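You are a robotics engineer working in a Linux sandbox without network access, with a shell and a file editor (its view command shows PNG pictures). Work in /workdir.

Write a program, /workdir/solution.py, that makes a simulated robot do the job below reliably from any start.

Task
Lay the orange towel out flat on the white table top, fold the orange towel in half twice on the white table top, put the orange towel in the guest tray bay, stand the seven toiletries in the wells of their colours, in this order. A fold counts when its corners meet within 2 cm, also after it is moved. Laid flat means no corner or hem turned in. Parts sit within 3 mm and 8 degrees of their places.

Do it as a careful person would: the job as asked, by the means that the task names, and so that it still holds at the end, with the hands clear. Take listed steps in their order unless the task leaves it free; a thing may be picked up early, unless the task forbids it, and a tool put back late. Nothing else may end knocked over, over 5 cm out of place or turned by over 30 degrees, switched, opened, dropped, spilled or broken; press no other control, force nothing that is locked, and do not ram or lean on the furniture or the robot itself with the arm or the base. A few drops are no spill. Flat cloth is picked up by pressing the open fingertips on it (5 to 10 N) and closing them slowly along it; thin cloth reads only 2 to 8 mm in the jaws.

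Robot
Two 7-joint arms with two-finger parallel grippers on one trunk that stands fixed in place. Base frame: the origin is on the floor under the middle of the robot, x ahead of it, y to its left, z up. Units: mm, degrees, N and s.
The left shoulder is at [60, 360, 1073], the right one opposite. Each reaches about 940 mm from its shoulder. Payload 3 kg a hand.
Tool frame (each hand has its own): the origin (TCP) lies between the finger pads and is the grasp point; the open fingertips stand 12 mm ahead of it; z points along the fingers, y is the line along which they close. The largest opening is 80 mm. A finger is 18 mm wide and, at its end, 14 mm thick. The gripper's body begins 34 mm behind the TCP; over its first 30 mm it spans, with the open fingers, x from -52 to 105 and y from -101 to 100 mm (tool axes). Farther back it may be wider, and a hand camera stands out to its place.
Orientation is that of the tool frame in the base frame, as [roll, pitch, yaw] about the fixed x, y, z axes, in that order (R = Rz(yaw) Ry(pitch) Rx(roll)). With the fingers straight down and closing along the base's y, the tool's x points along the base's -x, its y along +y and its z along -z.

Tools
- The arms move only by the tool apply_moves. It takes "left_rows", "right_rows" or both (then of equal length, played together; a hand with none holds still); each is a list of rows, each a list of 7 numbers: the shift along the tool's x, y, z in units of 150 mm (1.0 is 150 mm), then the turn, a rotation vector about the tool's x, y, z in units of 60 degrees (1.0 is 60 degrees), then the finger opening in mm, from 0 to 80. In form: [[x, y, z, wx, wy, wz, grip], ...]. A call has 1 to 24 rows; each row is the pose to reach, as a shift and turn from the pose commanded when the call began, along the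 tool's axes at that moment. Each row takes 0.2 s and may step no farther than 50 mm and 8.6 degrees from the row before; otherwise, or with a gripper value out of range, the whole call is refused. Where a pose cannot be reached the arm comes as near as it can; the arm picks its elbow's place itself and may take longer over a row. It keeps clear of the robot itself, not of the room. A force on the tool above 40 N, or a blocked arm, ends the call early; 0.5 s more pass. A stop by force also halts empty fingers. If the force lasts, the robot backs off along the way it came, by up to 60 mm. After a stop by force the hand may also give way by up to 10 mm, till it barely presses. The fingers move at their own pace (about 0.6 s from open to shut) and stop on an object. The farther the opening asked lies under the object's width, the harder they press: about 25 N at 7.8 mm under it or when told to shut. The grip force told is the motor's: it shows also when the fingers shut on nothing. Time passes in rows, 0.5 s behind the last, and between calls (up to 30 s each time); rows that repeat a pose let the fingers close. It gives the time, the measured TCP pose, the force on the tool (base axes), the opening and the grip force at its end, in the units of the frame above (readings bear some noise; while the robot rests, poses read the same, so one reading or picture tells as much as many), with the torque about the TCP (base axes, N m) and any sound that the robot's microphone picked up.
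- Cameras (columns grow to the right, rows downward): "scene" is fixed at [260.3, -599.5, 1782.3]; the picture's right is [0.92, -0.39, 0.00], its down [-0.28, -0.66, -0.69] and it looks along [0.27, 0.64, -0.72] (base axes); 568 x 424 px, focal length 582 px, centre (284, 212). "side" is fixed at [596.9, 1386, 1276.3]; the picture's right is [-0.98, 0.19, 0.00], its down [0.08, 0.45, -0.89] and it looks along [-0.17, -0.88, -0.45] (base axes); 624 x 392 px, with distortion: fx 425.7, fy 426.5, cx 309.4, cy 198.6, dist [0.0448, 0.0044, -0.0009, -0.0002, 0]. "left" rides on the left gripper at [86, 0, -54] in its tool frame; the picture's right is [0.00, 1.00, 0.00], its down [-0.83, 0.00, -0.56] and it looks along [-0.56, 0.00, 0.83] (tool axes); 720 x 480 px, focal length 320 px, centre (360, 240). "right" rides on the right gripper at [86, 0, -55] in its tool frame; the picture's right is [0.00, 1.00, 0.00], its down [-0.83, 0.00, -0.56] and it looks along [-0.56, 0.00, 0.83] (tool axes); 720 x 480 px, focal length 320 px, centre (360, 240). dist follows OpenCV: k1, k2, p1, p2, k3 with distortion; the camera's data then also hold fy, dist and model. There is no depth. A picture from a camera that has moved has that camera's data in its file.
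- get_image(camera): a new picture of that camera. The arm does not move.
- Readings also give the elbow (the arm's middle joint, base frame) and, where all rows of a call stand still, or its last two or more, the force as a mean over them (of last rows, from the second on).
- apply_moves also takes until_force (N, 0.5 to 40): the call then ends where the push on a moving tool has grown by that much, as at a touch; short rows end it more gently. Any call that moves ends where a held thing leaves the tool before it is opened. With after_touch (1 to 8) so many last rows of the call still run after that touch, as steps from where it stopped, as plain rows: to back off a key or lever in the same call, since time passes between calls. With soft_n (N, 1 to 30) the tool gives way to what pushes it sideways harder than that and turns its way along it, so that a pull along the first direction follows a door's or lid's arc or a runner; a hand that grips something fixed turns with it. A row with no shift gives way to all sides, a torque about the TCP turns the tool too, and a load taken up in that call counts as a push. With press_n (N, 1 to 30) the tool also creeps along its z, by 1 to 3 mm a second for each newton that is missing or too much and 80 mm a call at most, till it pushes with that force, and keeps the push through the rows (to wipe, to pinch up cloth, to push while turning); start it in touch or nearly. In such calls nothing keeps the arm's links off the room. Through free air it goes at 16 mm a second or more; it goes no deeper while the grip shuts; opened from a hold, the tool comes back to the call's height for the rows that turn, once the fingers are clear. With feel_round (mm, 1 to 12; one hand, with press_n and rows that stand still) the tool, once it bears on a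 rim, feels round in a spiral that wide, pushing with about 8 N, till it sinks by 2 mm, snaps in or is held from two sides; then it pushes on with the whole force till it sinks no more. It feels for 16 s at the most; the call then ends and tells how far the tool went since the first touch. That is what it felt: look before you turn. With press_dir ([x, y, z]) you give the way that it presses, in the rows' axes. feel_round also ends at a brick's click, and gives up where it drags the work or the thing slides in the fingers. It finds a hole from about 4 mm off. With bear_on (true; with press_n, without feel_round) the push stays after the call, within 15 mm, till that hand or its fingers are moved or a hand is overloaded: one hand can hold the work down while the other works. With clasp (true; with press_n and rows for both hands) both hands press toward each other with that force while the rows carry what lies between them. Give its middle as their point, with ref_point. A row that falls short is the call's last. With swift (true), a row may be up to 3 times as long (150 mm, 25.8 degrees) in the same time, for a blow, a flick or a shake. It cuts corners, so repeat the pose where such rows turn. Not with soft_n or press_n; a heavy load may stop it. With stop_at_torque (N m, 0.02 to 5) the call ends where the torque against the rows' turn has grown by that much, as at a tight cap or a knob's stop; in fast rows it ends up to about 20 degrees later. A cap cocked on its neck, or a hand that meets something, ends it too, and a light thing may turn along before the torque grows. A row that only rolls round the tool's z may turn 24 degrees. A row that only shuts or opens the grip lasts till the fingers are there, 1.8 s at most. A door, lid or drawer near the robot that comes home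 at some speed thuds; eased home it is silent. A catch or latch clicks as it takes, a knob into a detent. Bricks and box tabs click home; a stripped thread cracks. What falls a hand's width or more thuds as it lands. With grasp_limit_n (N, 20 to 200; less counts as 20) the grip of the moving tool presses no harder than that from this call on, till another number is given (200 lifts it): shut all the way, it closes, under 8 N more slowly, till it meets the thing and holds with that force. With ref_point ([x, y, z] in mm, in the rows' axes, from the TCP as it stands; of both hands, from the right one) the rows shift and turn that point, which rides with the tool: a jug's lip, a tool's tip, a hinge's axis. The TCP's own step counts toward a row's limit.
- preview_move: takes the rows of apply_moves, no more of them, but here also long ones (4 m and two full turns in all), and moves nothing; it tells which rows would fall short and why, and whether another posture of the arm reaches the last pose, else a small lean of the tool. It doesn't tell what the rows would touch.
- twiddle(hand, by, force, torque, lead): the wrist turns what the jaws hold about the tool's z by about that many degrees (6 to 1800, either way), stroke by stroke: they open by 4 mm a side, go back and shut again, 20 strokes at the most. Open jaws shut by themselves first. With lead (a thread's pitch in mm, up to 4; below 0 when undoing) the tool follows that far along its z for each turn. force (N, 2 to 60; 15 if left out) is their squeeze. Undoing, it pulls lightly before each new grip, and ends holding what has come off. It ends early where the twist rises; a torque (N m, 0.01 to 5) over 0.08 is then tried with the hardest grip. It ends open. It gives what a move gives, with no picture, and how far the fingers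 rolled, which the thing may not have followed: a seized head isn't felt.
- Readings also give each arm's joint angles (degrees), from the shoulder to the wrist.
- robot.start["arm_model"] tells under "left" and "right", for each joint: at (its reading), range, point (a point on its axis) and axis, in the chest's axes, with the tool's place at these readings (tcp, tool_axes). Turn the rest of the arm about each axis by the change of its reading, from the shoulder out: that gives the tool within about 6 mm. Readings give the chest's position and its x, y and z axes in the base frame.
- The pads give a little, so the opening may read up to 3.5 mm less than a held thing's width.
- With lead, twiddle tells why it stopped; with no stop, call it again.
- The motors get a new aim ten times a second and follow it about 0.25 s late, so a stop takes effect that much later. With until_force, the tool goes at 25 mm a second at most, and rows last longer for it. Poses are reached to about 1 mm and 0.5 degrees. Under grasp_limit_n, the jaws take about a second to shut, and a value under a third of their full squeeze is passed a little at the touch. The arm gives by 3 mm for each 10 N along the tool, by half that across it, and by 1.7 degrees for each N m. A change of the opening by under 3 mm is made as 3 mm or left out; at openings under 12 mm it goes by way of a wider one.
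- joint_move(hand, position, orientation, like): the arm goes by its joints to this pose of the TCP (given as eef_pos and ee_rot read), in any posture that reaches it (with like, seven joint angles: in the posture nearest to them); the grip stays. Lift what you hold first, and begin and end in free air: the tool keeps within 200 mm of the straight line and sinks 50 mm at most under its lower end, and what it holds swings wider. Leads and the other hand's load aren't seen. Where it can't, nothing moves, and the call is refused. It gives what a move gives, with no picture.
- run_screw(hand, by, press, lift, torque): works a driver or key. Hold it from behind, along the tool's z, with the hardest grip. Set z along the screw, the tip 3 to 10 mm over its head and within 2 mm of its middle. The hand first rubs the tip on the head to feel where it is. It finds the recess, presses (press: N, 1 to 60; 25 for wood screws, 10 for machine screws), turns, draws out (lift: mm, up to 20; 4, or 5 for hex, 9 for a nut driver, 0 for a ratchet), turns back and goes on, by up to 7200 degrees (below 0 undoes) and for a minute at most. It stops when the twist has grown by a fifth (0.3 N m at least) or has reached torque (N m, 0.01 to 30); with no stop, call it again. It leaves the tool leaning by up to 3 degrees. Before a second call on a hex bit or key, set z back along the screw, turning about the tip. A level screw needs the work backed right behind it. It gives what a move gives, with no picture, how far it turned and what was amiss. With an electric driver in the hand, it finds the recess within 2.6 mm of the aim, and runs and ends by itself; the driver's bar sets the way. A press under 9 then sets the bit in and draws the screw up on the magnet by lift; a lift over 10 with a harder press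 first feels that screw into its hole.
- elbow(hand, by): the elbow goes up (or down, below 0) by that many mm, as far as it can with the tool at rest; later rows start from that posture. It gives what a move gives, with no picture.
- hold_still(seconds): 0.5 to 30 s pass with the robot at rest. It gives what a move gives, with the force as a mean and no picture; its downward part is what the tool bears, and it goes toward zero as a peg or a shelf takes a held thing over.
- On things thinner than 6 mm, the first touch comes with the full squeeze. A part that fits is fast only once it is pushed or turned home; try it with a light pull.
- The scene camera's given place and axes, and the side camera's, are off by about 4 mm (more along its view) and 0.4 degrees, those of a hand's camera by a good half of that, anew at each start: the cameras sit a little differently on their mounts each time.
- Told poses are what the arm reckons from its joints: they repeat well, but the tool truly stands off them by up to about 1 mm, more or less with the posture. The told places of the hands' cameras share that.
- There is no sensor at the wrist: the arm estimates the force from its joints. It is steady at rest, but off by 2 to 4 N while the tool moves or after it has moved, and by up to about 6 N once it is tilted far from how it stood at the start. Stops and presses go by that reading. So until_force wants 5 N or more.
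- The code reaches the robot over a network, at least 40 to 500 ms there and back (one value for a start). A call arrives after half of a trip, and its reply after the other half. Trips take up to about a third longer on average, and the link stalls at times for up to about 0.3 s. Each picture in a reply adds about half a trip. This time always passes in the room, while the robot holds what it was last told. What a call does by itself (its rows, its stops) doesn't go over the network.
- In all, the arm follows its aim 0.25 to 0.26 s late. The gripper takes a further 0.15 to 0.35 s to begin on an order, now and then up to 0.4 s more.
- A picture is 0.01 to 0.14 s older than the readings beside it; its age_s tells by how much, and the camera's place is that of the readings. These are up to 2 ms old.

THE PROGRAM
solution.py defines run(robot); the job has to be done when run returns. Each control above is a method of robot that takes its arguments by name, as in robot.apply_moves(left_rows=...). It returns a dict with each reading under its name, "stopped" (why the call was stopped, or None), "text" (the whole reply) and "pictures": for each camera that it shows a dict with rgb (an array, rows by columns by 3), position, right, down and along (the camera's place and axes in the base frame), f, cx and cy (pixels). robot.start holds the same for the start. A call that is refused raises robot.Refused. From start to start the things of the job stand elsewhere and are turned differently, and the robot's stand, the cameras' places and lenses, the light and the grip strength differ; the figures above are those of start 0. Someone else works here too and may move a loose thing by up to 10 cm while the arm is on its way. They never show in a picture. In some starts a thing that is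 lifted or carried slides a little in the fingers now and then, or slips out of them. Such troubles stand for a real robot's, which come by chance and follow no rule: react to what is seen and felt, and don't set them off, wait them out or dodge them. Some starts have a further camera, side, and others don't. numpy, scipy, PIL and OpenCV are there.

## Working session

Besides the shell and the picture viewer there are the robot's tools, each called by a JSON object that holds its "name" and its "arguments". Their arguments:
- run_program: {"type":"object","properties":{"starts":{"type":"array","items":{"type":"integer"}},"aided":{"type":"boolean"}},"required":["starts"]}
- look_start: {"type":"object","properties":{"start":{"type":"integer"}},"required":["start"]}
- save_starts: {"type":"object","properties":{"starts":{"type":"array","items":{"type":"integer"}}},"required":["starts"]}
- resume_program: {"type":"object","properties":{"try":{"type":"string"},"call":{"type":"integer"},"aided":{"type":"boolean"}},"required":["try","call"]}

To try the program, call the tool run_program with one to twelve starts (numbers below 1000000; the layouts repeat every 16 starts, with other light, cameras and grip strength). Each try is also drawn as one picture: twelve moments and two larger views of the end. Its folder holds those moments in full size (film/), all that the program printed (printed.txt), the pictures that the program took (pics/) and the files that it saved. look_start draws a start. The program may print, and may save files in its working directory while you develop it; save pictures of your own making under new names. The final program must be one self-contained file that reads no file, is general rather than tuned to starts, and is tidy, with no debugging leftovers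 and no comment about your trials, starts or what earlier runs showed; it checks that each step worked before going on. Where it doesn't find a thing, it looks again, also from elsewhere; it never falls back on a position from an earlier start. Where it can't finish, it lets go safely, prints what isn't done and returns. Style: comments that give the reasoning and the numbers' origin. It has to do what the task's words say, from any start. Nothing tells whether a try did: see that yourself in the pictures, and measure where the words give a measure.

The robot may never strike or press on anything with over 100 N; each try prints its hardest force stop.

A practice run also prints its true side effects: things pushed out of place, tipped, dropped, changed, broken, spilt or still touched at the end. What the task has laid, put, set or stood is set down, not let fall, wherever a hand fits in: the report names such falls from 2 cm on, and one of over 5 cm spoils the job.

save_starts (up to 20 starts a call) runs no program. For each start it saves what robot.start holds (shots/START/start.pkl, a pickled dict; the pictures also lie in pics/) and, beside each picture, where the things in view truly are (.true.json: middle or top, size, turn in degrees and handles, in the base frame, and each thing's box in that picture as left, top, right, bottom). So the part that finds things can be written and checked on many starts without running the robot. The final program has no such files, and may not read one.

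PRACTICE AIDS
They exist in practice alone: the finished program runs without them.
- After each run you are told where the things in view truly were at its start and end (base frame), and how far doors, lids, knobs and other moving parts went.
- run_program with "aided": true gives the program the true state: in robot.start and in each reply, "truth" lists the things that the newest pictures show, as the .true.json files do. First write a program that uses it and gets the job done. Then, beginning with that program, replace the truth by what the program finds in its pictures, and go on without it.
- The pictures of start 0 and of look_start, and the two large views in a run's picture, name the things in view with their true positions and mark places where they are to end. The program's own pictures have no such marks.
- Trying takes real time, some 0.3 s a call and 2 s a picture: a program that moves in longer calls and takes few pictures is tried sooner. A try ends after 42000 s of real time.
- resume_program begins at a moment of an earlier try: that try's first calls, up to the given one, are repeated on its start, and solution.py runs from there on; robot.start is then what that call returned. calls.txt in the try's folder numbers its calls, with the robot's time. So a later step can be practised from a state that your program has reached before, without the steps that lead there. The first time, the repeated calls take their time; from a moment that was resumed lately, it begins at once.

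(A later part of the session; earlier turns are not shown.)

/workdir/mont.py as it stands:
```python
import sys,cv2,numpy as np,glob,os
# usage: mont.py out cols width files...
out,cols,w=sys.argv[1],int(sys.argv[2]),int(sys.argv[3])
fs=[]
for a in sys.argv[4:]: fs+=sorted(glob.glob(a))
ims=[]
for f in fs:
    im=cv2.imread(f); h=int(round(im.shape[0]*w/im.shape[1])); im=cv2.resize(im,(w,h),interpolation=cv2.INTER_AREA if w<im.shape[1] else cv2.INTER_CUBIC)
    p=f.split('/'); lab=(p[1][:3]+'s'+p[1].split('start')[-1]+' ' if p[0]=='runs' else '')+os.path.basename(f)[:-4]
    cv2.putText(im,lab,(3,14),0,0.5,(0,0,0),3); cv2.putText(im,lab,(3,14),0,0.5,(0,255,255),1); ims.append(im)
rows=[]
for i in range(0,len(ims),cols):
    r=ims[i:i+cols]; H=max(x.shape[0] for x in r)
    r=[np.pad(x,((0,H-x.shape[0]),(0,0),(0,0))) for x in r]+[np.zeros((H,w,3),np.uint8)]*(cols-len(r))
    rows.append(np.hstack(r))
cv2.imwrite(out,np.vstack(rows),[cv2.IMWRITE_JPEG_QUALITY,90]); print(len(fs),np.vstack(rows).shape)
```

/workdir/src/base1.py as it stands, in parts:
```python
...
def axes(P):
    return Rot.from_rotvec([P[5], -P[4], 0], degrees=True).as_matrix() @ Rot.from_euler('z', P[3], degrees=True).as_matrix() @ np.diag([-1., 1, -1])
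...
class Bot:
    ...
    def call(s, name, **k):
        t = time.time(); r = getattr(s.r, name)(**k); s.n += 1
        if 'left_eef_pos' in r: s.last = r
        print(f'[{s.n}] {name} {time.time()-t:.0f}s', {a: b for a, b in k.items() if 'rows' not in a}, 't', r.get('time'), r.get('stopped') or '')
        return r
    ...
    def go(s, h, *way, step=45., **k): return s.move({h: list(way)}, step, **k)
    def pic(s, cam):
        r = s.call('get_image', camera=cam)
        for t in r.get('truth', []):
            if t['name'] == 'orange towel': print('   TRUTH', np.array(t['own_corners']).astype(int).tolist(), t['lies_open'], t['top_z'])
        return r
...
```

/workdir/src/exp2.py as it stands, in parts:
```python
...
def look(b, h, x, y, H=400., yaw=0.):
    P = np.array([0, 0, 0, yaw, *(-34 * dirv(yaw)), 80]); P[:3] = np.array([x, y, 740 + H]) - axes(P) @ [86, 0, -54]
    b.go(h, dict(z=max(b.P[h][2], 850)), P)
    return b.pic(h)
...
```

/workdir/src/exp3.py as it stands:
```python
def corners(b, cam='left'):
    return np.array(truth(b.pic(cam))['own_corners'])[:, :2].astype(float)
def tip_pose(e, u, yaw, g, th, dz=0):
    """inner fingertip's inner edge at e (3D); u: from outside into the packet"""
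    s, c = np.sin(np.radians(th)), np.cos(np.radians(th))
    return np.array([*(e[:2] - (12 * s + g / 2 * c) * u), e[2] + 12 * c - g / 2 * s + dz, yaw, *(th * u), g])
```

View /workdir/v/m.jpg

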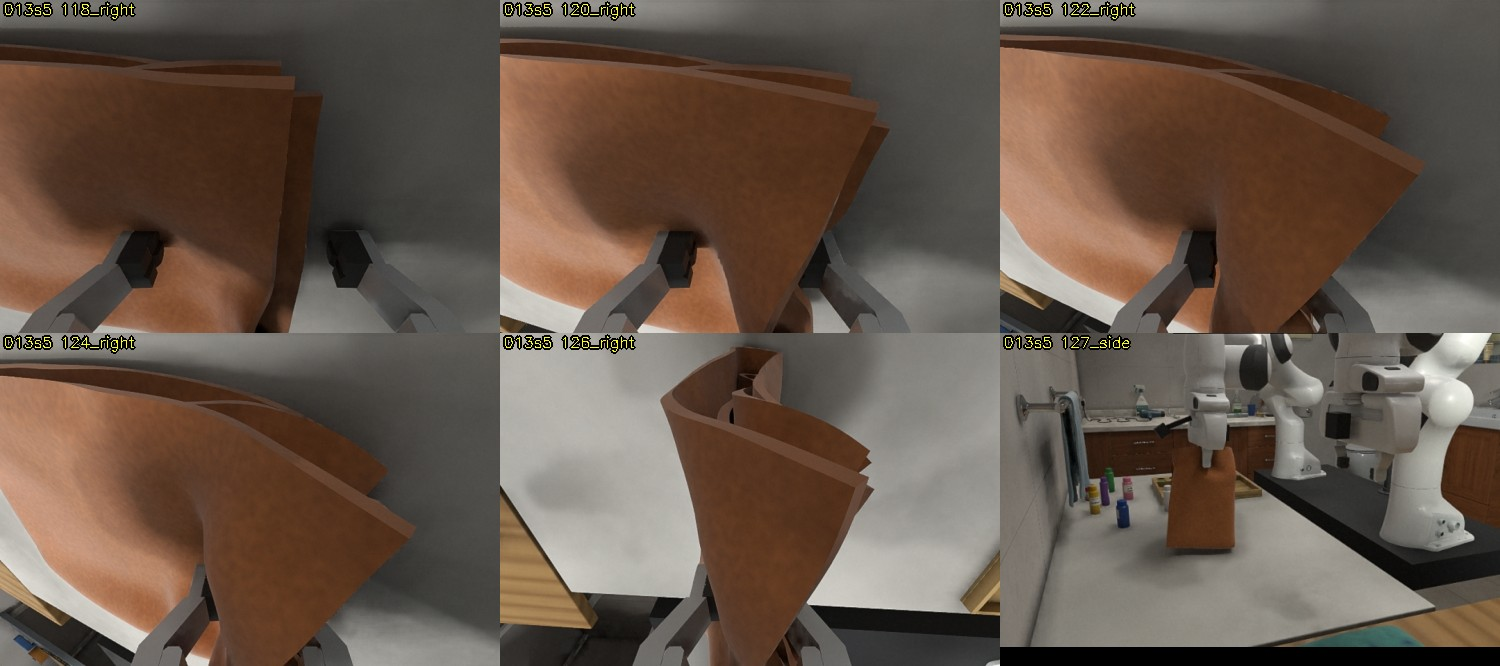

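```bash
cd /workdir && cat src/base1.py src/see0.py src/exp2.py src/exp3.py > solution.py && cat >> solution.py <<'EOF'
def run(robot):
    b = Bot(robot)
    h = 'right'
    bx, by = 440, -218
    b.go(h, dict(xy=(556, 200), z=1050), dict(xy=(556, 50), z=1080, yaw=150), dict(xy=(bx + 100, by), z=1070, yaw=90), step=30)
    b.call('hold_still', seconds=1)
    b.pic('right'); b.pic('side')
    b.go(h, dict(xy=(bx + 115, by), z=975), dict(xy=(bx + 80, by), z=935), dict(xy=(bx - 50, by), z=815), dict(xy=(bx - 85, by), z=782), step=20)
    b.pic('right')
    b.go(h, dict(g=45)); b.pic('right')
    b.go(h, dict(z=810), dict(z=860))
    r = look(b, h, bx + 30, by, 280)
    b.call('hold_still', seconds=.5)
EOF
```

```text
(no output)
```

{"name": "resume_program", "arguments": {"try": "013_start5", "call": 94, "aided": true}}

```text
start 5: the program ran to its end; ended at 201 s after 12 calls; force stops 0; side effects: none; picture: runs/014_start5/film.png
truly, at the start (base frame, mm): orange towel middle [497.0, 103.0, 764.0], its own corners [[428.0, 78.0, 743.0], [514.0, -4.0, 743.0], [567.0, 233.0, 743.0], [391.0, 96.0, 743.0]], 24% lying open; white table top top [565.0, 40.0, 740.0], turned -90.0 degrees; guest tray bay top [440.0, -218.0, 746.0], turned -90.0 degrees; green shampoo miniature middle [753.0, -338.0, 782.0], turned -30.0 degrees; yellow conditioner miniature middle [803.0, -104.0, 782.0], turned -153.0 degrees; blue shower gel miniature middle [732.0, 40.0, 777.0], turned 66.0 degrees; pink body lotion miniature middle [702.0, -223.0, 777.0], turned -153.0 degrees; purple bath foam miniature middle [773.0, -182.0, 785.0], turned -51.0 degrees; white hand wash miniature middle [596.0, -59.0, 779.0], turned -47.0 degrees; red face cream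 pot middle [818.0, -257.0, 765.0], turned 159.0 degrees; bamboo guest tray middle [440.0, -250.0, 753.0], turned -90.0 degrees; hand towel middle [832.0, -6.0, 965.0], its own corners [[837.0, -146.0, 828.0], [844.0, 135.0, 835.0], [824.0, 127.0, 853.0], [824.0, -144.0, 859.0]], 8% lying open
truly, at the end (base frame, mm): orange towel middle [422.0, -217.0, 760.0], its own corners [[308.0, -276.0, 753.0], [332.0, -290.0, 750.0], [309.0, -282.0, 762.0], [307.0, -289.0, 771.0]], 25% lying open; white table top top [565.0, 40.0, 740.0], turned -90.0 degrees; guest tray bay top [440.0, -218.0, 746.0], turned -90.0 degrees; green shampoo miniature middle [753.0, -338.0, 782.0], turned -30.0 degrees; yellow conditioner miniature middle [803.0, -104.0, 782.0], turned -153.0 degrees; blue shower gel miniature middle [732.0, 40.0, 777.0], turned 66.0 degrees; pink body lotion miniature middle [702.0, -223.0, 777.0], turned -153.0 degrees; purple bath foam miniature middle [773.0, -182.0, 785.0], turned -51.0 degrees; white hand wash miniature middle [596.0, -59.0, 779.0], turned -47.0 degrees; red face cream pot middle [818.0, -257.0, 765.0], turned 159.0 degrees; bamboo guest tray middle [440.0, -250.0, 753.0], turned -90.0 degrees; folded pyjama top middle [487.0, 793.0, 771.0], turned -89.0 degrees; hand towel middle [832.0, -6.0, 965.0], its own corners [[837.0, -146.0, 828.0], [844.0, 135.0, 835.0], [824.0, 127.0, 853.0], [824.0, -144.0, 859.0]], 8% lying open
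[1] apply_moves 33s {} t 186.6 
     right [539.6, -217.5, 1071.3, 90.2, 0.3, -0.1] F [-1.2, 0.7, -0.3] gap 11.0 27.8 [6, -8, 11, 128, 2, 60, -75]
[2] hold_still 12s {'seconds': 1} t 188.2 
[3] get_image 1s {'camera': 'right'} t None 
   TRUTH [[500, -276, 1057], [510, -282, 1062], [506, -267, 1071], [525, -288, 1091]] 0.07 1102.0
[4] get_image 2s {'camera': 'side'} t None 
   TRUTH [[500, -276, 1057], [510, -281, 1063], [505, -267, 1071], [525, -288, 1091]] 0.07 1102.0
[5] apply_moves 33s {} t 193.3 
     right [355.3, -218.6, 784.0, 89.8, -0.0, -0.1] F [-1.0, -0.4, 0.4] gap 11.0 27.7 [16, 10, 6, 166, -17, 4, -52]
[6] get_image 1s {'camera': 'right'} t None 
   TRUTH [[309, -263, 770], [328, -280, 763], [317, -264, 784], [327, -282, 810]] 0.22 816.0
[7] apply_moves 9s {} t 194.8 
     right [355.5, -218.6, 783.4, 89.8, -0.0, -0.1] F [-1.9, 0.1, -1.3] gap 44.8 0.1 [16, 10, 5, 166, -17, 4, -52]
[8] get_image 1s {'camera': 'right'} t None 
   TRUTH [[306, -270, 759], [332, -286, 760], [311, -268, 774], [313, -276, 785]] 0.24 808.0
[9] apply_moves 7s {} t 196.2 
     right [355.2, -218.4, 861.5, 89.9, -0.0, 0.0] F [-1.7, 0.1, -0.1] gap 45.0 0.1 [13, -10, 15, 169, 7, 21, -69]
[10] apply_moves 4s {} t 199.6 
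     right [511.0, -217.9, 928.4, -0.0, -34.0, -0.2] F [-1.3, 2.3, -0.3] gap 79.9 0.1 [6, 18, 8, 115, 6, 80, 12]
[11] get_image 1s {'camera': 'right'} t None 
   TRUTH [[308, -276, 753], [332, -290, 750], [309, -282, 762], [307, -289, 771]] 0.25 783.0
[12] hold_still 1s {'seconds': 0.5} t 200.8
```

```bash
cd /workdir && python3 mont.py v/m.jpg 3 500 "runs/014_start5/pics/*.png"
```

```text
6 (666, 1500, 3)
```

View /workdir/v/m.jpg

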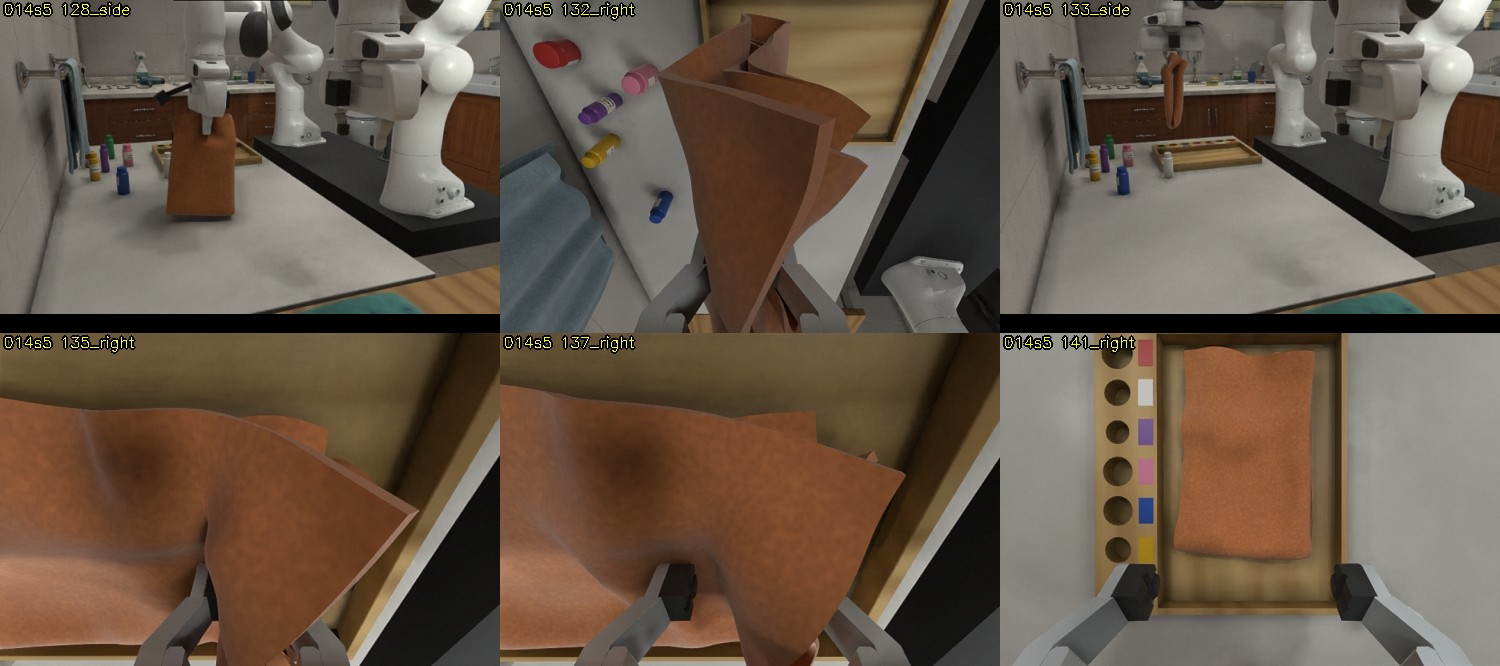

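```bash
cd /workdir && cat src/base1.py src/see0.py src/exp2.py src/exp3.py > solution.py && cat >> solution.py <<'EOF'
def run(robot):
    b = Bot(robot)
    b.go('left', dict(xy=(400, 620), z=1000, yaw=0))
    h = 'right'; w = 76; u = np.array([1., 0]); e = np.array([481 + 54, 228, 753.]); yaw = 90
    th = lambda g: np.degrees(np.arcsin(14 / (max(g, 26) + 14)))
    b.go(h, *[tip_pose(e, u, yaw, w, th(w), dz) for dz in (80, 35, 15, 7, 3, 1, -1, -2)])
    b.pic(h)
    b.go(h, *[tip_pose(e, u, yaw, g, th(g), -2) for g in np.linspace(w, 30, 9)[1:]])
    b.pic(h)
    P = tip_pose(e, u, yaw, 24, th(20), -2); P[6] = 0
    b.go(h, P, P, P)
    b.pic(h)
    x0 = b.P[h][0]
    b.go(h, dict(xy=(x0 + 10, 228), z=800, lean=(15, 0)), dict(xy=(x0 + 70, 228), z=890), dict(z=960), step=25)
    b.pic('right'); b.pic('side')
    bx, by = 440, -218
    b.go(h, dict(xy=(500, 50), z=1000, yaw=120), dict(xy=(bx + 10, by + 50), z=980, yaw=180), step=30)
    b.call('hold_still', seconds=1)
    b.pic('right'); b.pic('side')
    b.go(h, dict(xy=(bx + 10, by + 72), z=890), dict(xy=(bx + 10, by + 45), z=860), dict(xy=(bx + 10, by - 20), z=805), dict(xy=(bx + 10, by - 40), z=778, lean=(0, 15)), step=20)
    b.pic('right')
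    b.go(h, dict(g=50)); b.pic('right')
    b.go(h, dict(z=810, lean=(0, 15)), dict(z=860))
    r = look(b, h, bx + 30, by, 280)
    b.call('hold_still', seconds=.5)
EOF
```

```text
(no output)
```

{"name": "resume_program", "arguments": {"try": "010_start5", "call": 82, "aided": true}}

```text
start 5: the program ran to its end; ended at 201 s after 23 calls; force stops 0; side effects: none; picture: runs/015_start5/film.png
truly, at the start (base frame, mm): orange towel middle [497.0, 103.0, 764.0], its own corners [[428.0, 78.0, 743.0], [514.0, -4.0, 743.0], [567.0, 233.0, 743.0], [391.0, 96.0, 743.0]], 24% lying open; white table top top [565.0, 40.0, 740.0], turned -90.0 degrees; guest tray bay top [440.0, -218.0, 746.0], turned -90.0 degrees; green shampoo miniature middle [753.0, -338.0, 782.0], turned -30.0 degrees; yellow conditioner miniature middle [803.0, -104.0, 782.0], turned -153.0 degrees; blue shower gel miniature middle [732.0, 40.0, 777.0], turned 66.0 degrees; pink body lotion miniature middle [702.0, -223.0, 777.0], turned -153.0 degrees; purple bath foam miniature middle [773.0, -182.0, 785.0], turned -51.0 degrees; white hand wash miniature middle [596.0, -59.0, 779.0], turned -47.0 degrees; red face cream pot middle [818.0, -257.0, 765.0], turned 159.0 degrees; bamboo guest tray middle [440.0, -250.0, 753.0], turned -90.0 degrees; hand towel middle [832.0, -6.0, 965.0], its own corners [[837.0, -146.0, 828.0], [844.0, 135.0, 835.0], [824.0, 127.0, 853.0], [824.0, -144.0, 859.0]], 8% lying open
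truly, at the end (base frame, mm): orange towel middle [448.0, -209.0, 767.0], its own corners [[528.0, -140.0, 749.0], [545.0, -151.0, 749.0], [559.0, -158.0, 751.0], [529.0, -126.0, 756.0]], 21% lying open; white table top top [565.0, 40.0, 740.0], turned -90.0 degrees; guest tray bay top [440.0, -218.0, 746.0], turned -90.0 degrees; green shampoo miniature middle [753.0, -338.0, 782.0], turned -30.0 degrees; yellow conditioner miniature middle [803.0, -104.0, 782.0], turned -153.0 degrees; blue shower gel miniature middle [732.0, 40.0, 777.0], turned 66.0 degrees; pink body lotion miniature middle [702.0, -223.0, 777.0], turned -153.0 degrees; purple bath foam miniature middle [773.0, -182.0, 785.0], turned -51.0 degrees; white hand wash miniature middle [596.0, -59.0, 779.0], turned -47.0 degrees; red face cream pot middle [818.0, -257.0, 765.0], turned 159.0 degrees; bamboo guest tray middle [440.0, -250.0, 753.0], turned -90.0 degrees; folded pyjama top middle [487.0, 793.0, 771.0], turned -89.0 degrees; hand towel middle [832.0, -6.0, 965.0], its own corners [[837.0, -146.0, 828.0], [844.0, 135.0, 835.0], [824.0, 127.0, 853.0], [824.0, -144.0, 859.0]], 8% lying open
5] get_image 1s {'camera': 'right'} t None 
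   TRUTH [[624, 124, 744], [628, 124, 751], [622, 113, 756], [627, 121, 766]] 0.25 784.0
[6] apply_moves 13s {} t 177.2 
     right [520.1, 228.3, 761.0, 89.8, 20.6, -0.2] F [0.8, -2.2, 5.3] gap 13.9 31.6 [48, 56, 7, 82, -40, 36, -7]
[7] get_image 1s {'camera': 'right'} t None 
   TRUTH [[624, 124, 744], [628, 123, 751], [621, 113, 757], [628, 121, 767]] 0.24 786.0
[8] apply_moves 21s {} t 180.0 
     right [589.8, 227.4, 960.1, 90.1, 2.6, 2.9] F [1.3, -0.7, -1.7] gap 12.8 28.3 [36, 54, 22, 57, -19, 69, -35]
[9] get_image 1s {'camera': 'right'} t None 
   TRUTH [[595, 158, 806], [597, 156, 824], [588, 150, 830], [623, 152, 825]] 0.12 983.0
[10] get_image 2s {'camera': 'side'} t None 
   TRUTH [[596, 162, 805], [602, 160, 824], [593, 154, 829], [631, 154, 827]] 0.13 984.0
[11] apply_moves 28s {} t 184.1 
     right [449.6, -168.3, 980.4, 179.9, 0.0, 0.1] F [1.0, 0.0, 0.2] gap 12.1 25.4 [1, -13, 25, 147, 8, 46, -160]
[12] hold_still 11s {'seconds': 1} t 185.7 
[13] get_image 2s {'camera': 'right'} t None 
   TRUTH [[514, -153, 826], [515, -139, 848], [527, -146, 853], [509, -116, 847]] 0.12 1004.0
[14] get_image 2s {'camera': 'side'} t None 
   TRUTH [[515, -153, 826], [517, -142, 847], [529, -149, 854], [511, -118, 847]] 0.12 1004.0
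[15] apply_moves 26s {} t 189.6 
     right [450.2, -258.3, 778.6, 180.1, 0.4, 14.9] F [-1.3, 0.3, 2.0] gap 12.1 24.9 [-33, 23, 39, 155, 2, 5, -179]
[16] get_image 1s {'camera': 'right'} t None 
   TRUTH [[526, -139, 749], [540, -149, 755], [552, -156, 752], [520, -127, 767]] 0.2 810.0
[17] apply_moves 7s {} t 191.0 
     right [450.2, -257.9, 778.3, 180.0, 0.3, 14.8] F [-0.3, -0.3, -0.4] gap 50.0 0.0 [-33, 23, 39, 155, 2, 5, -178]
[18] get_image 1s {'camera': 'right'} t None 
   TRUTH [[528, -140, 749], [545, -151, 749], [559, -158, 750], [528, -126, 756]] 0.21 805.0
[19] apply_moves 6s {} t 192.6 
     right [449.7, -258.2, 859.8, 180.1, 0.2, 0.1] F [-0.5, 0.0, -0.1] gap 50.0 0.0 [-33, 1, 47, 156, -3, 23, -164]
[20] apply_moves 5s {} t 198.5 
     right [508.5, -219.8, 924.8, 7.6, -32.6, -0.1] F [-1.0, -0.5, -0.2] gap 79.0 0.1 [-15, 19, 31, 118, -1, 78, 10]
[21] apply_moves 1s {} t 199.3 
     right [511.3, -218.2, 927.7, -0.1, -33.9, -0.2] F [-0.2, 1.3, -0.8] gap 79.0 0.1 [-14, 20, 30, 116, 0, 80, 18]
[22] get_image 1s {'camera': 'right'} t None 
   TRUTH [[528, -140, 749], [545, -151, 749], [559, -158, 751], [529, -126, 756]] 0.21 805.0
[23] hold_still 1s {'seconds': 0.5} t 200.5
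```

```bash
cd /workdir && head -14 runs/015_start5/printed.txt; python3 mont.py v/m.jpg 4 450 "runs/015_start5/pics/*.png"
```

```text
[1] apply_moves 2s {} t 169.2 
     left [400.2, 619.6, 1000.4, -0.1, 0.1, 0.1] F [-0.1, -0.4, 1.9] gap 79.9 0.1 [14, -24, -51, 146, -24, 52, -20]
[2] apply_moves 7s {} t 173.0 
     right [495.6, 228.4, 760.4, 90.0, 8.9, 0.3] F [-0.5, -0.2, 5.1] gap 76.3 0.1 [42, 57, 16, 82, -31, 41, -16]
[3] get_image 1s {'camera': 'right'} t None 
   TRUTH [[628, 125, 743], [631, 125, 750], [625, 114, 755], [631, 122, 766]] 0.27 784.0
[4] apply_moves 10s {} t 175.4 
     right [515.2, 228.4, 760.6, 90.2, 18.4, -0.0] F [-4.8, -2.0, 4.8] gap 29.5 1.8 [47, 56, 9, 82, -38, 36, -9]
[5] get_image 1s {'camera': 'right'} t None 
   TRUTH [[624, 124, 744], [628, 124, 751], [622, 113, 756], [627, 121, 766]] 0.25 784.0
[6] apply_moves 13s {} t 177.2 
     right [520.1, 228.3, 761.0, 89.8, 20.6, -0.2] F [0.8, -2.2, 5.3] gap 13.9 31.6 [48, 56, 7, 82, -40, 36, -7]
[7] get_image 1s {'camera': 'right'} t None 
   TRUTH [[624, 124, 744], [628, 123, 751], [621, 113, 757], [628, 121, 767]] 0.24 786.0
10 (900, 1800, 3)
```

View /workdir/v/m.jpg

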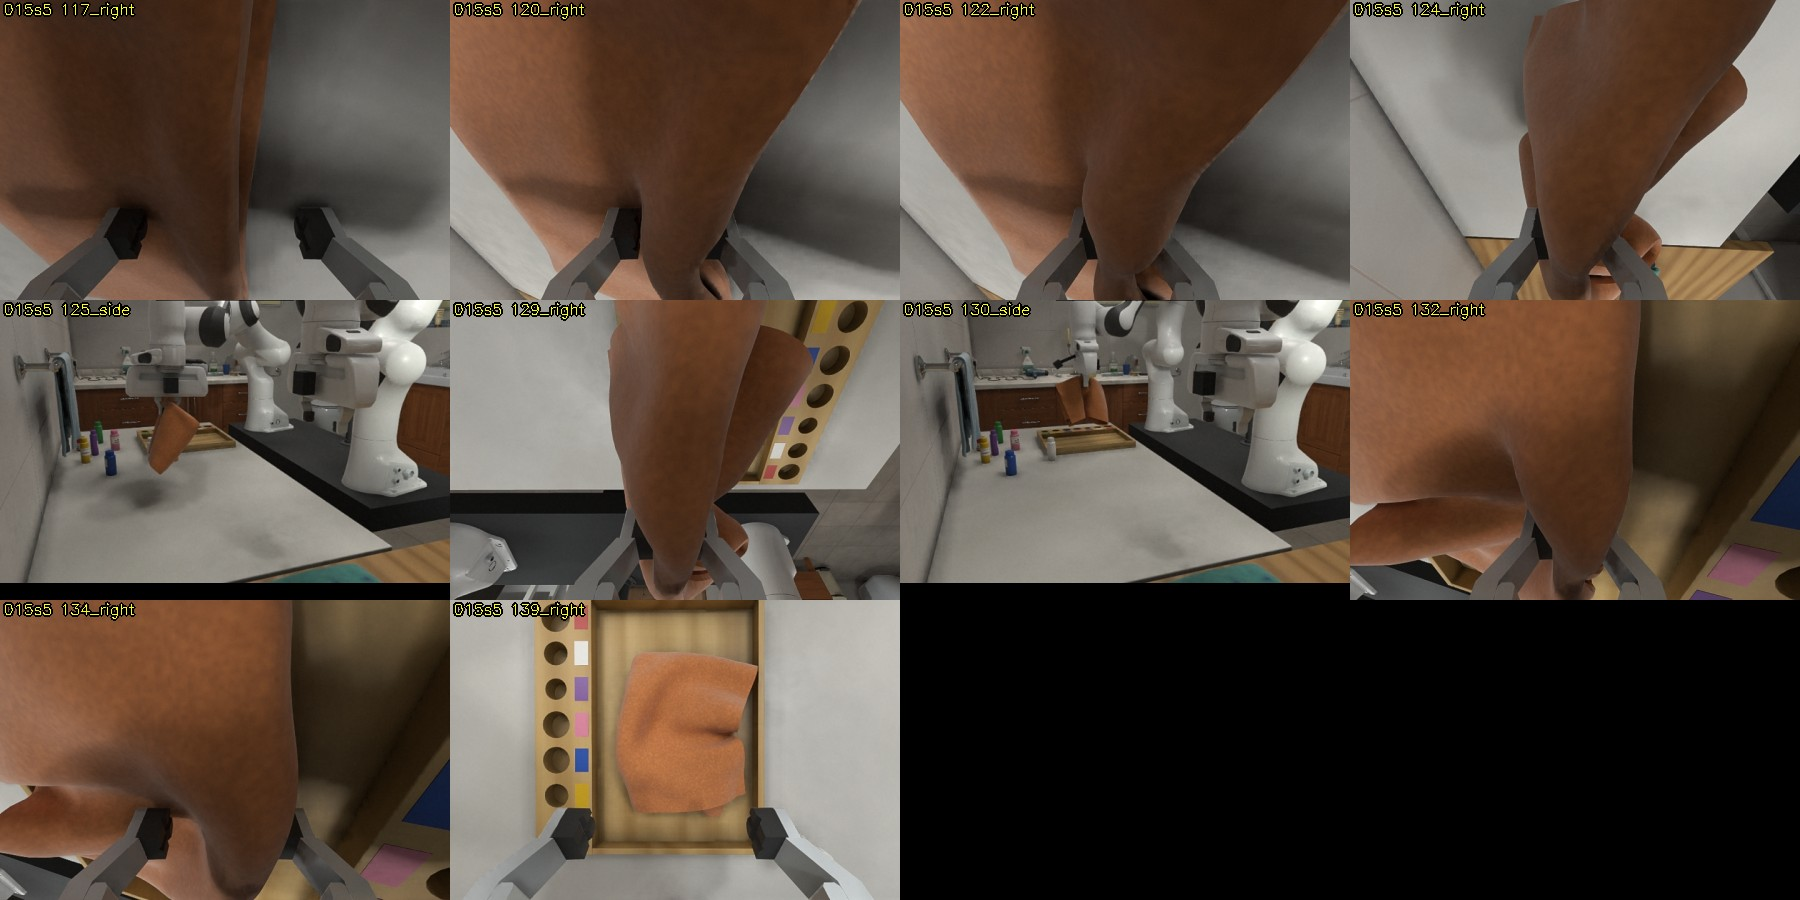

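```bash
cd /workdir && cat > src/runX.py <<'EOF'
def run(robot):
    b = Bot(robot)
    b.go('left', dict(xy=(400, 620), z=1000, yaw=0))
    h = 'right'; w = 80; u = np.array([0, 1.]); e = np.array([X0, 118 + IN, 753.]); yaw = 180
    th = lambda g: np.degrees(np.arcsin(14 / (max(g, 26) + 14)))
    b.go(h, *[tip_pose(e, u, yaw, w, th(w), dz) for dz in (80, 35, 15, 7, 3, 1, -1, DZ)])
    P = tip_pose(e, u, yaw, 20, th(20), DZ); P[6] = 0
    b.go(h, *[tip_pose(e, u, yaw, g, th(g), DZ) for g in np.linspace(w, 26, 11)[1:]], P, P, P)
    b.pic(h)
    y0 = b.P[h][1]
    b.go(h, dict(xy=(X0, y0 + 10), z=800, lean=(0, 20)), dict(xy=(X0, y0 + 100), z=950, lean=(0, 10)), dict(z=1060), step=30)
    b.pic('right'); b.pic('side')
    bx, by = 440, -218 - (X0 - 556)
    b.go(h, dict(xy=(556, 50), z=1080, yaw=150), dict(xy=(bx + 100, by), z=1070, yaw=90), step=30)
    b.call('hold_still', seconds=1)
    b.pic('right')
    b.go(h, dict(xy=(bx + 135, by), z=965), dict(xy=(bx + 100, by), z=925), dict(xy=(bx - 25, by), z=810), dict(xy=(bx - 65, by), z=778, lean=(10, 0)), step=20)
    b.pic('right')
    b.go(h, dict(g=45)); b.pic('right')
    b.go(h, dict(z=810), dict(z=860))
    r = look(b, h, bx + 30, by, 280)
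    b.call('hold_still', seconds=.5)
EOF
cat src/base1.py src/see0.py src/exp2.py src/exp3.py src/runX.py > solution.py; echo "X0, IN, DZ = 575, 68, -3" >> solution.py
```

```text
(no output)
```

{"name": "resume_program", "arguments": {"try": "010_start5", "call": 82, "aided": true}}

```text
start 5: the program ran to its end; ended at 200 s after 18 calls; force stops 0; side effects: none; picture: runs/016_start5/film.png
truly, at the start (base frame, mm): orange towel middle [497.0, 103.0, 764.0], its own corners [[428.0, 78.0, 743.0], [514.0, -4.0, 743.0], [567.0, 233.0, 743.0], [391.0, 96.0, 743.0]], 24% lying open; white table top top [565.0, 40.0, 740.0], turned -90.0 degrees; guest tray bay top [440.0, -218.0, 746.0], turned -90.0 degrees; green shampoo miniature middle [753.0, -338.0, 782.0], turned -30.0 degrees; yellow conditioner miniature middle [803.0, -104.0, 782.0], turned -153.0 degrees; blue shower gel miniature middle [732.0, 40.0, 777.0], turned 66.0 degrees; pink body lotion miniature middle [702.0, -223.0, 777.0], turned -153.0 degrees; purple bath foam miniature middle [773.0, -182.0, 785.0], turned -51.0 degrees; white hand wash miniature middle [596.0, -59.0, 779.0], turned -47.0 degrees; red face cream pot middle [818.0, -257.0, 765.0], turned 159.0 degrees; bamboo guest tray middle [440.0, -250.0, 753.0], turned -90.0 degrees; hand towel middle [832.0, -6.0, 965.0], its own corners [[837.0, -146.0, 828.0], [844.0, 135.0, 835.0], [824.0, 127.0, 853.0], [824.0, -144.0, 859.0]], 8% lying open
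truly, at the end (base frame, mm): orange towel middle [476.0, -225.0, 768.0], its own corners [[544.0, -146.0, 753.0], [342.0, -288.0, 749.0], [329.0, -288.0, 754.0], [466.0, -305.0, 780.0]], 22% lying open; white table top top [565.0, 40.0, 740.0], turned -90.0 degrees; green shampoo miniature middle [753.0, -338.0, 782.0], turned -30.0 degrees; yellow conditioner miniature middle [803.0, -104.0, 782.0], turned -153.0 degrees; blue shower gel miniature middle [732.0, 40.0, 777.0], turned 66.0 degrees; pink body lotion miniature middle [702.0, -223.0, 777.0], turned -153.0 degrees; purple bath foam miniature middle [773.0, -182.0, 785.0], turned -51.0 degrees; white hand wash miniature middle [596.0, -59.0, 779.0], turned -47.0 degrees; red face cream pot middle [818.0, -257.0, 765.0], turned 159.0 degrees; bamboo guest tray middle [440.0, -250.0, 753.0], turned -90.0 degrees; folded pyjama top middle [487.0, 793.0, 771.0], turned -89.0 degrees; hand towel middle [832.0, -6.0, 965.0], its own corners [[837.0, -146.0, 828.0], [844.0, 135.0, 835.0], [824.0, 127.0, 853.0], [824.0, -144.0, 859.0]], 8% lying open
[1] apply_moves 2s {} t 169.2 
     left [399.9, 619.9, 1000.1, -0.2, 0.0, 0.1] F [-0.1, -0.5, 1.8] gap 79.9 0.1 [14, -24, -51, 146, -24, 52, -20]
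[2] apply_moves 11s {} t 174.4 
     right [575.7, 144.9, 760.0, 179.9, 0.1, 8.2] F [-1.4, -2.4, 7.6] gap 79.9 0.1 [25, 56, 22, 86, -21, 36, -127]
[3] apply_moves 24s {} t 178.1 
     right [575.7, 172.3, 760.6, 180.2, 0.3, 20.7] F [0.5, -1.0, 5.5] gap 11.9 35.6 [19, 60, 29, 87, -18, 25, -132]
[4] get_image 1s {'camera': 'right'} t None 
   TRUTH [[619, 164, 745], [621, 147, 749], [610, 143, 757], [628, 141, 776]] 0.24 797.0
[5] apply_moves 23s {} t 181.3 
     right [573.9, 272.7, 1060.1, 180.3, 10.0, 12.0] F [-0.3, -0.8, -2.2] gap 11.2 33.7 [36, 48, 27, 57, -22, 64, -121]
[6] get_image 1s {'camera': 'right'} t None 
   TRUTH [[619, 257, 1052], [620, 245, 1059], [608, 243, 1069], [623, 244, 1089]] 0.1 1089.0
[7] get_image 1s {'camera': 'side'} t None 
   TRUTH [[621, 257, 1052], [621, 244, 1058], [609, 243, 1069], [624, 243, 1088]] 0.1 1088.0
[8] apply_moves 22s {} t 185.8 
     right [539.5, -237.7, 1070.1, 90.3, 0.2, 0.0] F [-0.4, -0.3, -0.2] gap 10.6 32.0 [2, -9, 12, 129, 2, 60, -78]
[9] hold_still 13s {'seconds': 1} t 187.4 
[10] get_image 1s {'camera': 'right'} t None 
   TRUTH [[494, -144, 869], [515, -284, 1071], [517, -275, 1081], [518, -291, 1091]] 0.09 1103.0
[11] apply_moves 36s {} t 192.4 
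     right [374.8, -237.5, 777.6, 89.8, 9.9, -0.0] F [-0.1, -0.9, -0.5] gap 10.6 31.6 [52, 18, -35, 167, -31, -13, -40]
[12] get_image 2s {'camera': 'right'} t None 
   TRUTH [[539, -146, 752], [350, -282, 775], [350, -273, 784], [348, -289, 794]] 0.23 806.0
[13] apply_moves 10s {} t 193.8 
     right [374.9, -237.6, 777.6, 90.3, 9.9, -0.0] F [-0.9, -0.5, -1.9] gap 44.6 0.1 [52, 18, -35, 167, -31, -13, -40]
[14] get_image 1s {'camera': 'right'} t None 
   TRUTH [[544, -146, 753], [343, -286, 755], [336, -276, 768], [334, -295, 770]] 0.25 791.0
[15] apply_moves 10s {} t 195.6 
     right [374.7, -237.2, 859.9, 90.2, 0.2, 0.1] F [-0.1, 0.4, -0.8] gap 44.6 0.0 [7, -8, 17, 168, 7, 20, -74]
[16] apply_moves 20s {} t 199.1 
     right [510.4, -237.8, 927.7, -0.1, -34.0, -0.3] F [-1.0, 0.8, -0.4] gap 79.7 0.1 [2, 17, 11, 117, 4, 80, 12]
[17] get_image 1s {'camera': 'right'} t None 
   TRUTH [[544, -146, 753], [342, -288, 749], [329, -288, 754], [466, -305, 780]] 0.22 824.0
[18] hold_still 1s {'seconds': 0.5} t 200.3
```

```bash
cd /workdir && d=$(ls -d runs/* | tail -1); head -8 $d/printed.txt; python3 mont.py v/m.jpg 4 450 "$d/pics/*.png"
```

```text
[1] apply_moves 2s {} t 169.2 
     left [399.9, 619.9, 1000.1, -0.2, 0.0, 0.1] F [-0.1, -0.5, 1.8] gap 79.9 0.1 [14, -24, -51, 146, -24, 52, -20]
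[2] apply_moves 11s {} t 174.4 
     right [575.7, 144.9, 760.0, 179.9, 0.1, 8.2] F [-1.4, -2.4, 7.6] gap 79.9 0.1 [25, 56, 22, 86, -21, 36, -127]
[3] apply_moves 24s {} t 178.1 
     right [575.7, 172.3, 760.6, 180.2, 0.3, 20.7] F [0.5, -1.0, 5.5] gap 11.9 35.6 [19, 60, 29, 87, -18, 25, -132]
[4] get_image 1s {'camera': 'right'} t None 
   TRUTH [[619, 164, 745], [621, 147, 749], [610, 143, 757], [628, 141, 776]] 0.24 797.0
7 (600, 1800, 3)
```

View /workdir/v/m.jpg

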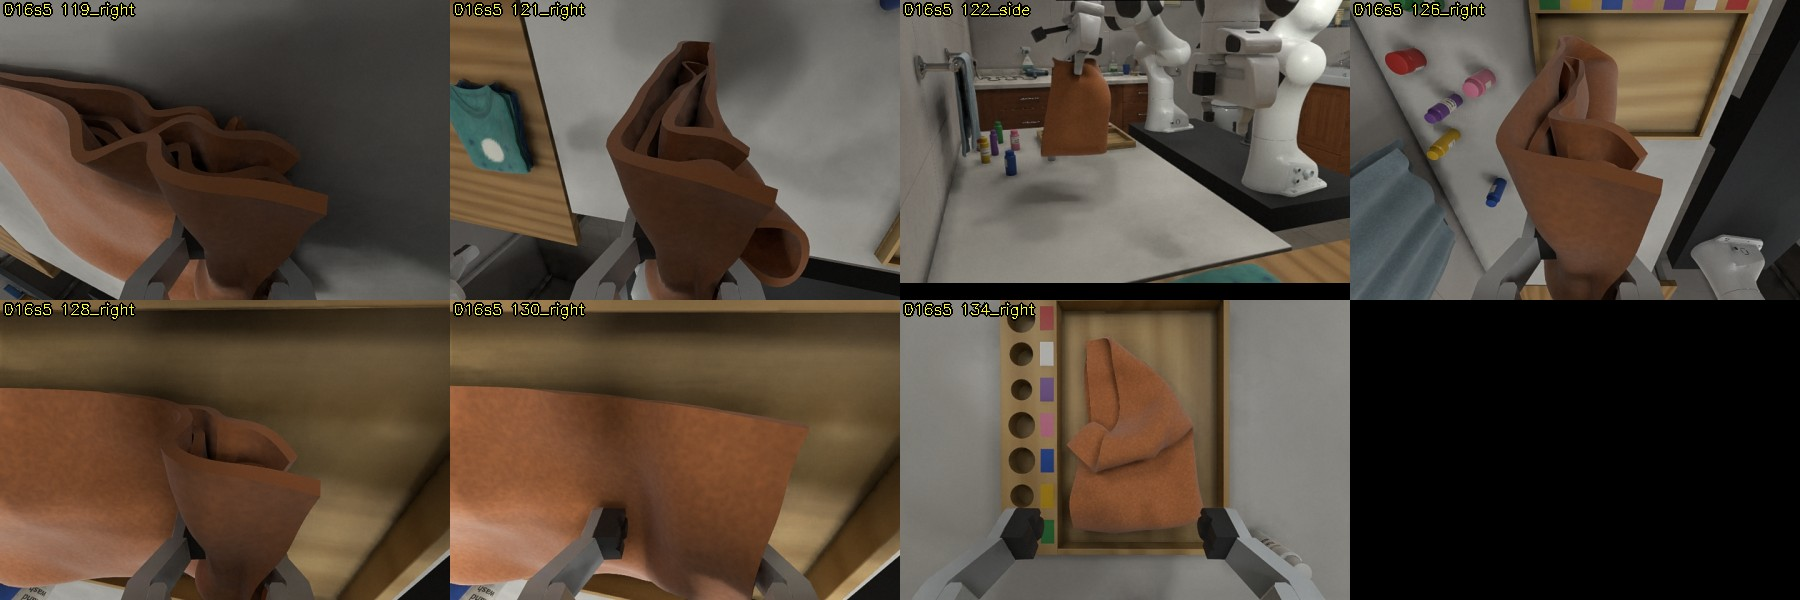

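```bash
cd /workdir && cat > src/runX.py <<'EOF'
def run(robot):
    b = Bot(robot)
    h = 'right'; u = np.array([0, 1.]); e = np.array([X0, 118 + IN, 754.]); yaw = 180
    th = lambda g: np.degrees(np.arcsin(DIFF / (max(g, GMIN) + 14)))
    b.go(h, *[tip_pose(e, u, yaw, w, th(w), dz) for dz in (80, 35, 15, 7, 3, 1, -1, -3, DZ)])
    for g0, g1 in ((w, 46), (46, 34), (34, 22)):
        b.go(h, *[tip_pose(e, u, yaw, g, th(g), DZ) for g in np.linspace(g0, g1, 5)[1:]])
        b.pic(h)
    P = tip_pose(e, u, yaw, 18, th(20), DZ); P[6] = 0
    b.go(h, P, P, P)
    b.pic(h)
    y0 = b.P[h][1]
    b.go(h, dict(xy=(X0, y0 + 10), z=800, lean=(0, 15)), dict(xy=(X0, y0 + 50), z=880, lean=(0, 10)), step=30)
    b.pic('right')
EOF
cat src/base1.py src/see0.py src/exp2.py src/exp3.py src/runX.py > solution.py; echo "X0, IN, DZ, w, DIFF, GMIN = 560, 54, -6, 70, 11.5, 36" >> solution.py
```

```text
(no output)
```

{"name": "resume_program", "arguments": {"try": "013_start5", "call": 83, "aided": true}}

```text
start 5: the program ran to its end; ended at 183 s after 11 calls; force stops 0; side effects: gt towel is still touched; picture: runs/017_start5/film.png
truly, at the start (base frame, mm): orange towel middle [497.0, 103.0, 764.0], its own corners [[428.0, 78.0, 743.0], [514.0, -4.0, 743.0], [567.0, 233.0, 743.0], [391.0, 96.0, 743.0]], 24% lying open; white table top top [565.0, 40.0, 740.0], turned -90.0 degrees; guest tray bay top [440.0, -218.0, 746.0], turned -90.0 degrees; green shampoo miniature middle [753.0, -338.0, 782.0], turned -30.0 degrees; yellow conditioner miniature middle [803.0, -104.0, 782.0], turned -153.0 degrees; blue shower gel miniature middle [732.0, 40.0, 777.0], turned 66.0 degrees; pink body lotion miniature middle [702.0, -223.0, 777.0], turned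 -153.0 degrees; purple bath foam miniature middle [773.0, -182.0, 785.0], turned -51.0 degrees; white hand wash miniature middle [596.0, -59.0, 779.0], turned -47.0 degrees; red face cream pot middle [818.0, -257.0, 765.0], turned 159.0 degrees; bamboo guest tray middle [440.0, -250.0, 753.0], turned -90.0 degrees; hand towel middle [832.0, -6.0, 965.0], its own corners [[837.0, -146.0, 828.0], [844.0, 135.0, 835.0], [824.0, 127.0, 853.0], [824.0, -144.0, 859.0]], 8% lying open
truly, at the end (base frame, mm): orange towel middle [556.0, 248.0, 806.0], its own corners [[608.0, 170.0, 865.0], [616.0, 175.0, 870.0], [609.0, 175.0, 878.0], [629.0, 194.0, 902.0]], 17% lying open; white table top top [565.0, 40.0, 740.0], turned -90.0 degrees; guest tray bay top [440.0, -218.0, 746.0], turned -90.0 degrees; green shampoo miniature middle [753.0, -338.0, 782.0], turned -30.0 degrees; yellow conditioner miniature middle [803.0, -104.0, 782.0], turned -153.0 degrees; blue shower gel miniature middle [732.0, 40.0, 777.0], turned 66.0 degrees; pink body lotion miniature middle [702.0, -223.0, 777.0], turned -153.0 degrees; purple bath foam miniature middle [773.0, -182.0, 785.0], turned -51.0 degrees; white hand wash miniature middle [596.0, -59.0, 779.0], turned -47.0 degrees; red face cream pot middle [818.0, -257.0, 765.0], turned 159.0 degrees; folded pyjama top middle [487.0, 793.0, 771.0], turned -89.0 degrees; hand towel middle [832.0, -6.0, 965.0], its own corners [[837.0, -146.0, 828.0], [844.0, 135.0, 835.0], [824.0, 127.0, 853.0], [824.0, -144.0, 859.0]], 8% lying open
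[1] apply_moves 8s {} t 174.6 
     right [561.1, 136.4, 759.2, 180.0, 0.0, 8.2] F [-0.9, -1.4, 5.9] gap 70.4 0.0 [24, 54, 22, 91, -21, 34, -126]
[2] apply_moves 6s {} t 176.0 
     right [561.3, 147.5, 759.2, 180.1, 0.4, 11.4] F [-1.7, -3.1, 7.0] gap 45.2 0.0 [23, 55, 24, 91, -20, 31, -127]
[3] get_image 1s {'camera': 'right'} t None 
   TRUTH [[627, 123, 743], [631, 123, 751], [621, 113, 756], [628, 121, 769]] 0.26 787.0
[4] apply_moves 6s {} t 177.6 
     right [561.6, 153.1, 759.9, 180.2, 0.2, 13.6] F [-0.7, -3.0, 5.8] gap 33.5 0.3 [22, 56, 25, 91, -20, 29, -128]
[5] get_image 1s {'camera': 'right'} t None 
   TRUTH [[626, 123, 743], [627, 122, 749], [616, 113, 753], [625, 121, 772]] 0.25 790.0
[6] apply_moves 7s {} t 179.2 
     right [561.2, 158.3, 761.0, 180.2, 0.3, 13.4] F [-0.6, -3.1, 5.0] gap 22.9 3.5 [23, 56, 25, 90, -20, 30, -128]
[7] get_image 1s {'camera': 'right'} t None 
   TRUTH [[620, 122, 743], [622, 122, 749], [608, 116, 752], [623, 127, 784]] 0.25 796.0
[8] apply_moves 10s {} t 181.2 
     right [562.1, 162.0, 763.7, 180.3, 0.1, 13.5] F [1.1, 0.4, 8.4] gap 12.6 34.7 [23, 56, 25, 89, -20, 31, -128]
[9] get_image 1s {'camera': 'right'} t None 
   TRUTH [[615, 125, 743], [618, 125, 752], [607, 122, 761], [626, 143, 796]] 0.24 799.0
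[10] apply_moves 10s {} t 183.0 
     right [559.8, 210.7, 879.8, 180.1, -0.0, 10.2] F [-2.0, 0.0, -1.6] gap 11.9 32.0 [27, 50, 28, 79, -18, 48, -124]
[11] get_image 1s {'camera': 'right'} t None 
   TRUTH [[608, 170, 865], [616, 175, 870], [609, 175, 878], [629, 194, 902]] 0.17 916.0
```

```bash
cd /workdir && d=$(ls -d runs/* | tail -1); python3 mont.py v/m.jpg 3 500 "$d/pics/*.png"
```

```text
5 (666, 1500, 3)
```

View /workdir/v/m.jpg

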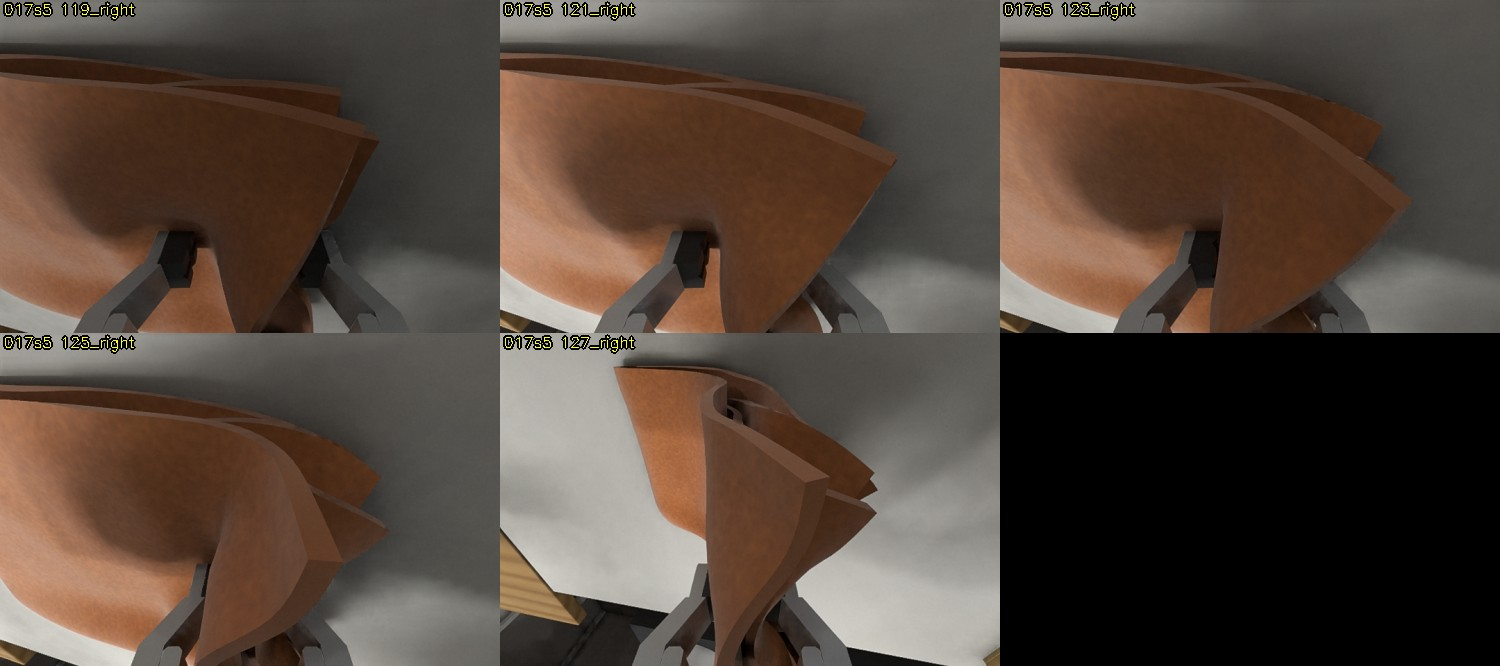

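```bash
cd /workdir && cat > src/runX2.py <<'EOF'
def run(robot):
    b = Bot(robot)
    h = 'right'
    b.go(h, dict(xy=(556, 230), z=1040), dict(xy=(500, 100), z=1060, yaw=100), dict(yaw=0), step=30)
    P = np.array([0, 0, 0, -90, 0, -56, 80.]); P[:3] = np.array([500, 290, 1030]) - axes(P) @ [86, 0, -54]
    b.go('left', dict(xy=(500, 450), z=P[2], yaw=-90, lean=(0, -56)), P)
    b.pic('left')
    b.go('left', dict(xy=(450, 500), z=1000, yaw=0))
    bx, by = 440, -218 - (X0 - 556)
    b.go(h, dict(xy=(bx + 100, by), z=1070, yaw=90), step=30)
    b.pic('right')
    u = np.array([1., 0]); e = np.array([bx - 112 + IN, by, 746 + 22.])
    th = lambda g: np.degrees(np.arcsin(DIFF / (max(g, GMIN) + 14)))
    P = tip_pose(e, u, 90, 13, th(20)); P[6] = 0
    b.go(h, dict(xy=(bx + 135, by), z=965), dict(xy=(bx + 100, by), z=925), dict(xy=(bx - 25, by), z=810), P, step=20)
    b.pic('right')
    b.go(h, *[tip_pose(e, u, 90, g, th(g)) for g in np.linspace(20, 68, 6)]); b.pic('right')
    b.go(h, dict(z=810), dict(z=860))
    r = look(b, h, bx + 30, by, 280)
    b.call('hold_still', seconds=.5)
EOF
cat src/base1.py src/see0.py src/exp2.py src/exp3.py src/runX2.py > solution.py; echo "X0, IN, DZ, w, DIFF, GMIN = 560, 54, -6, 70, 11.5, 36" >> solution.py; tail -2 runs/017_start5/calls.txt
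```

```text
93 183.0 s apply_moves
94 183.1 s get_image
```

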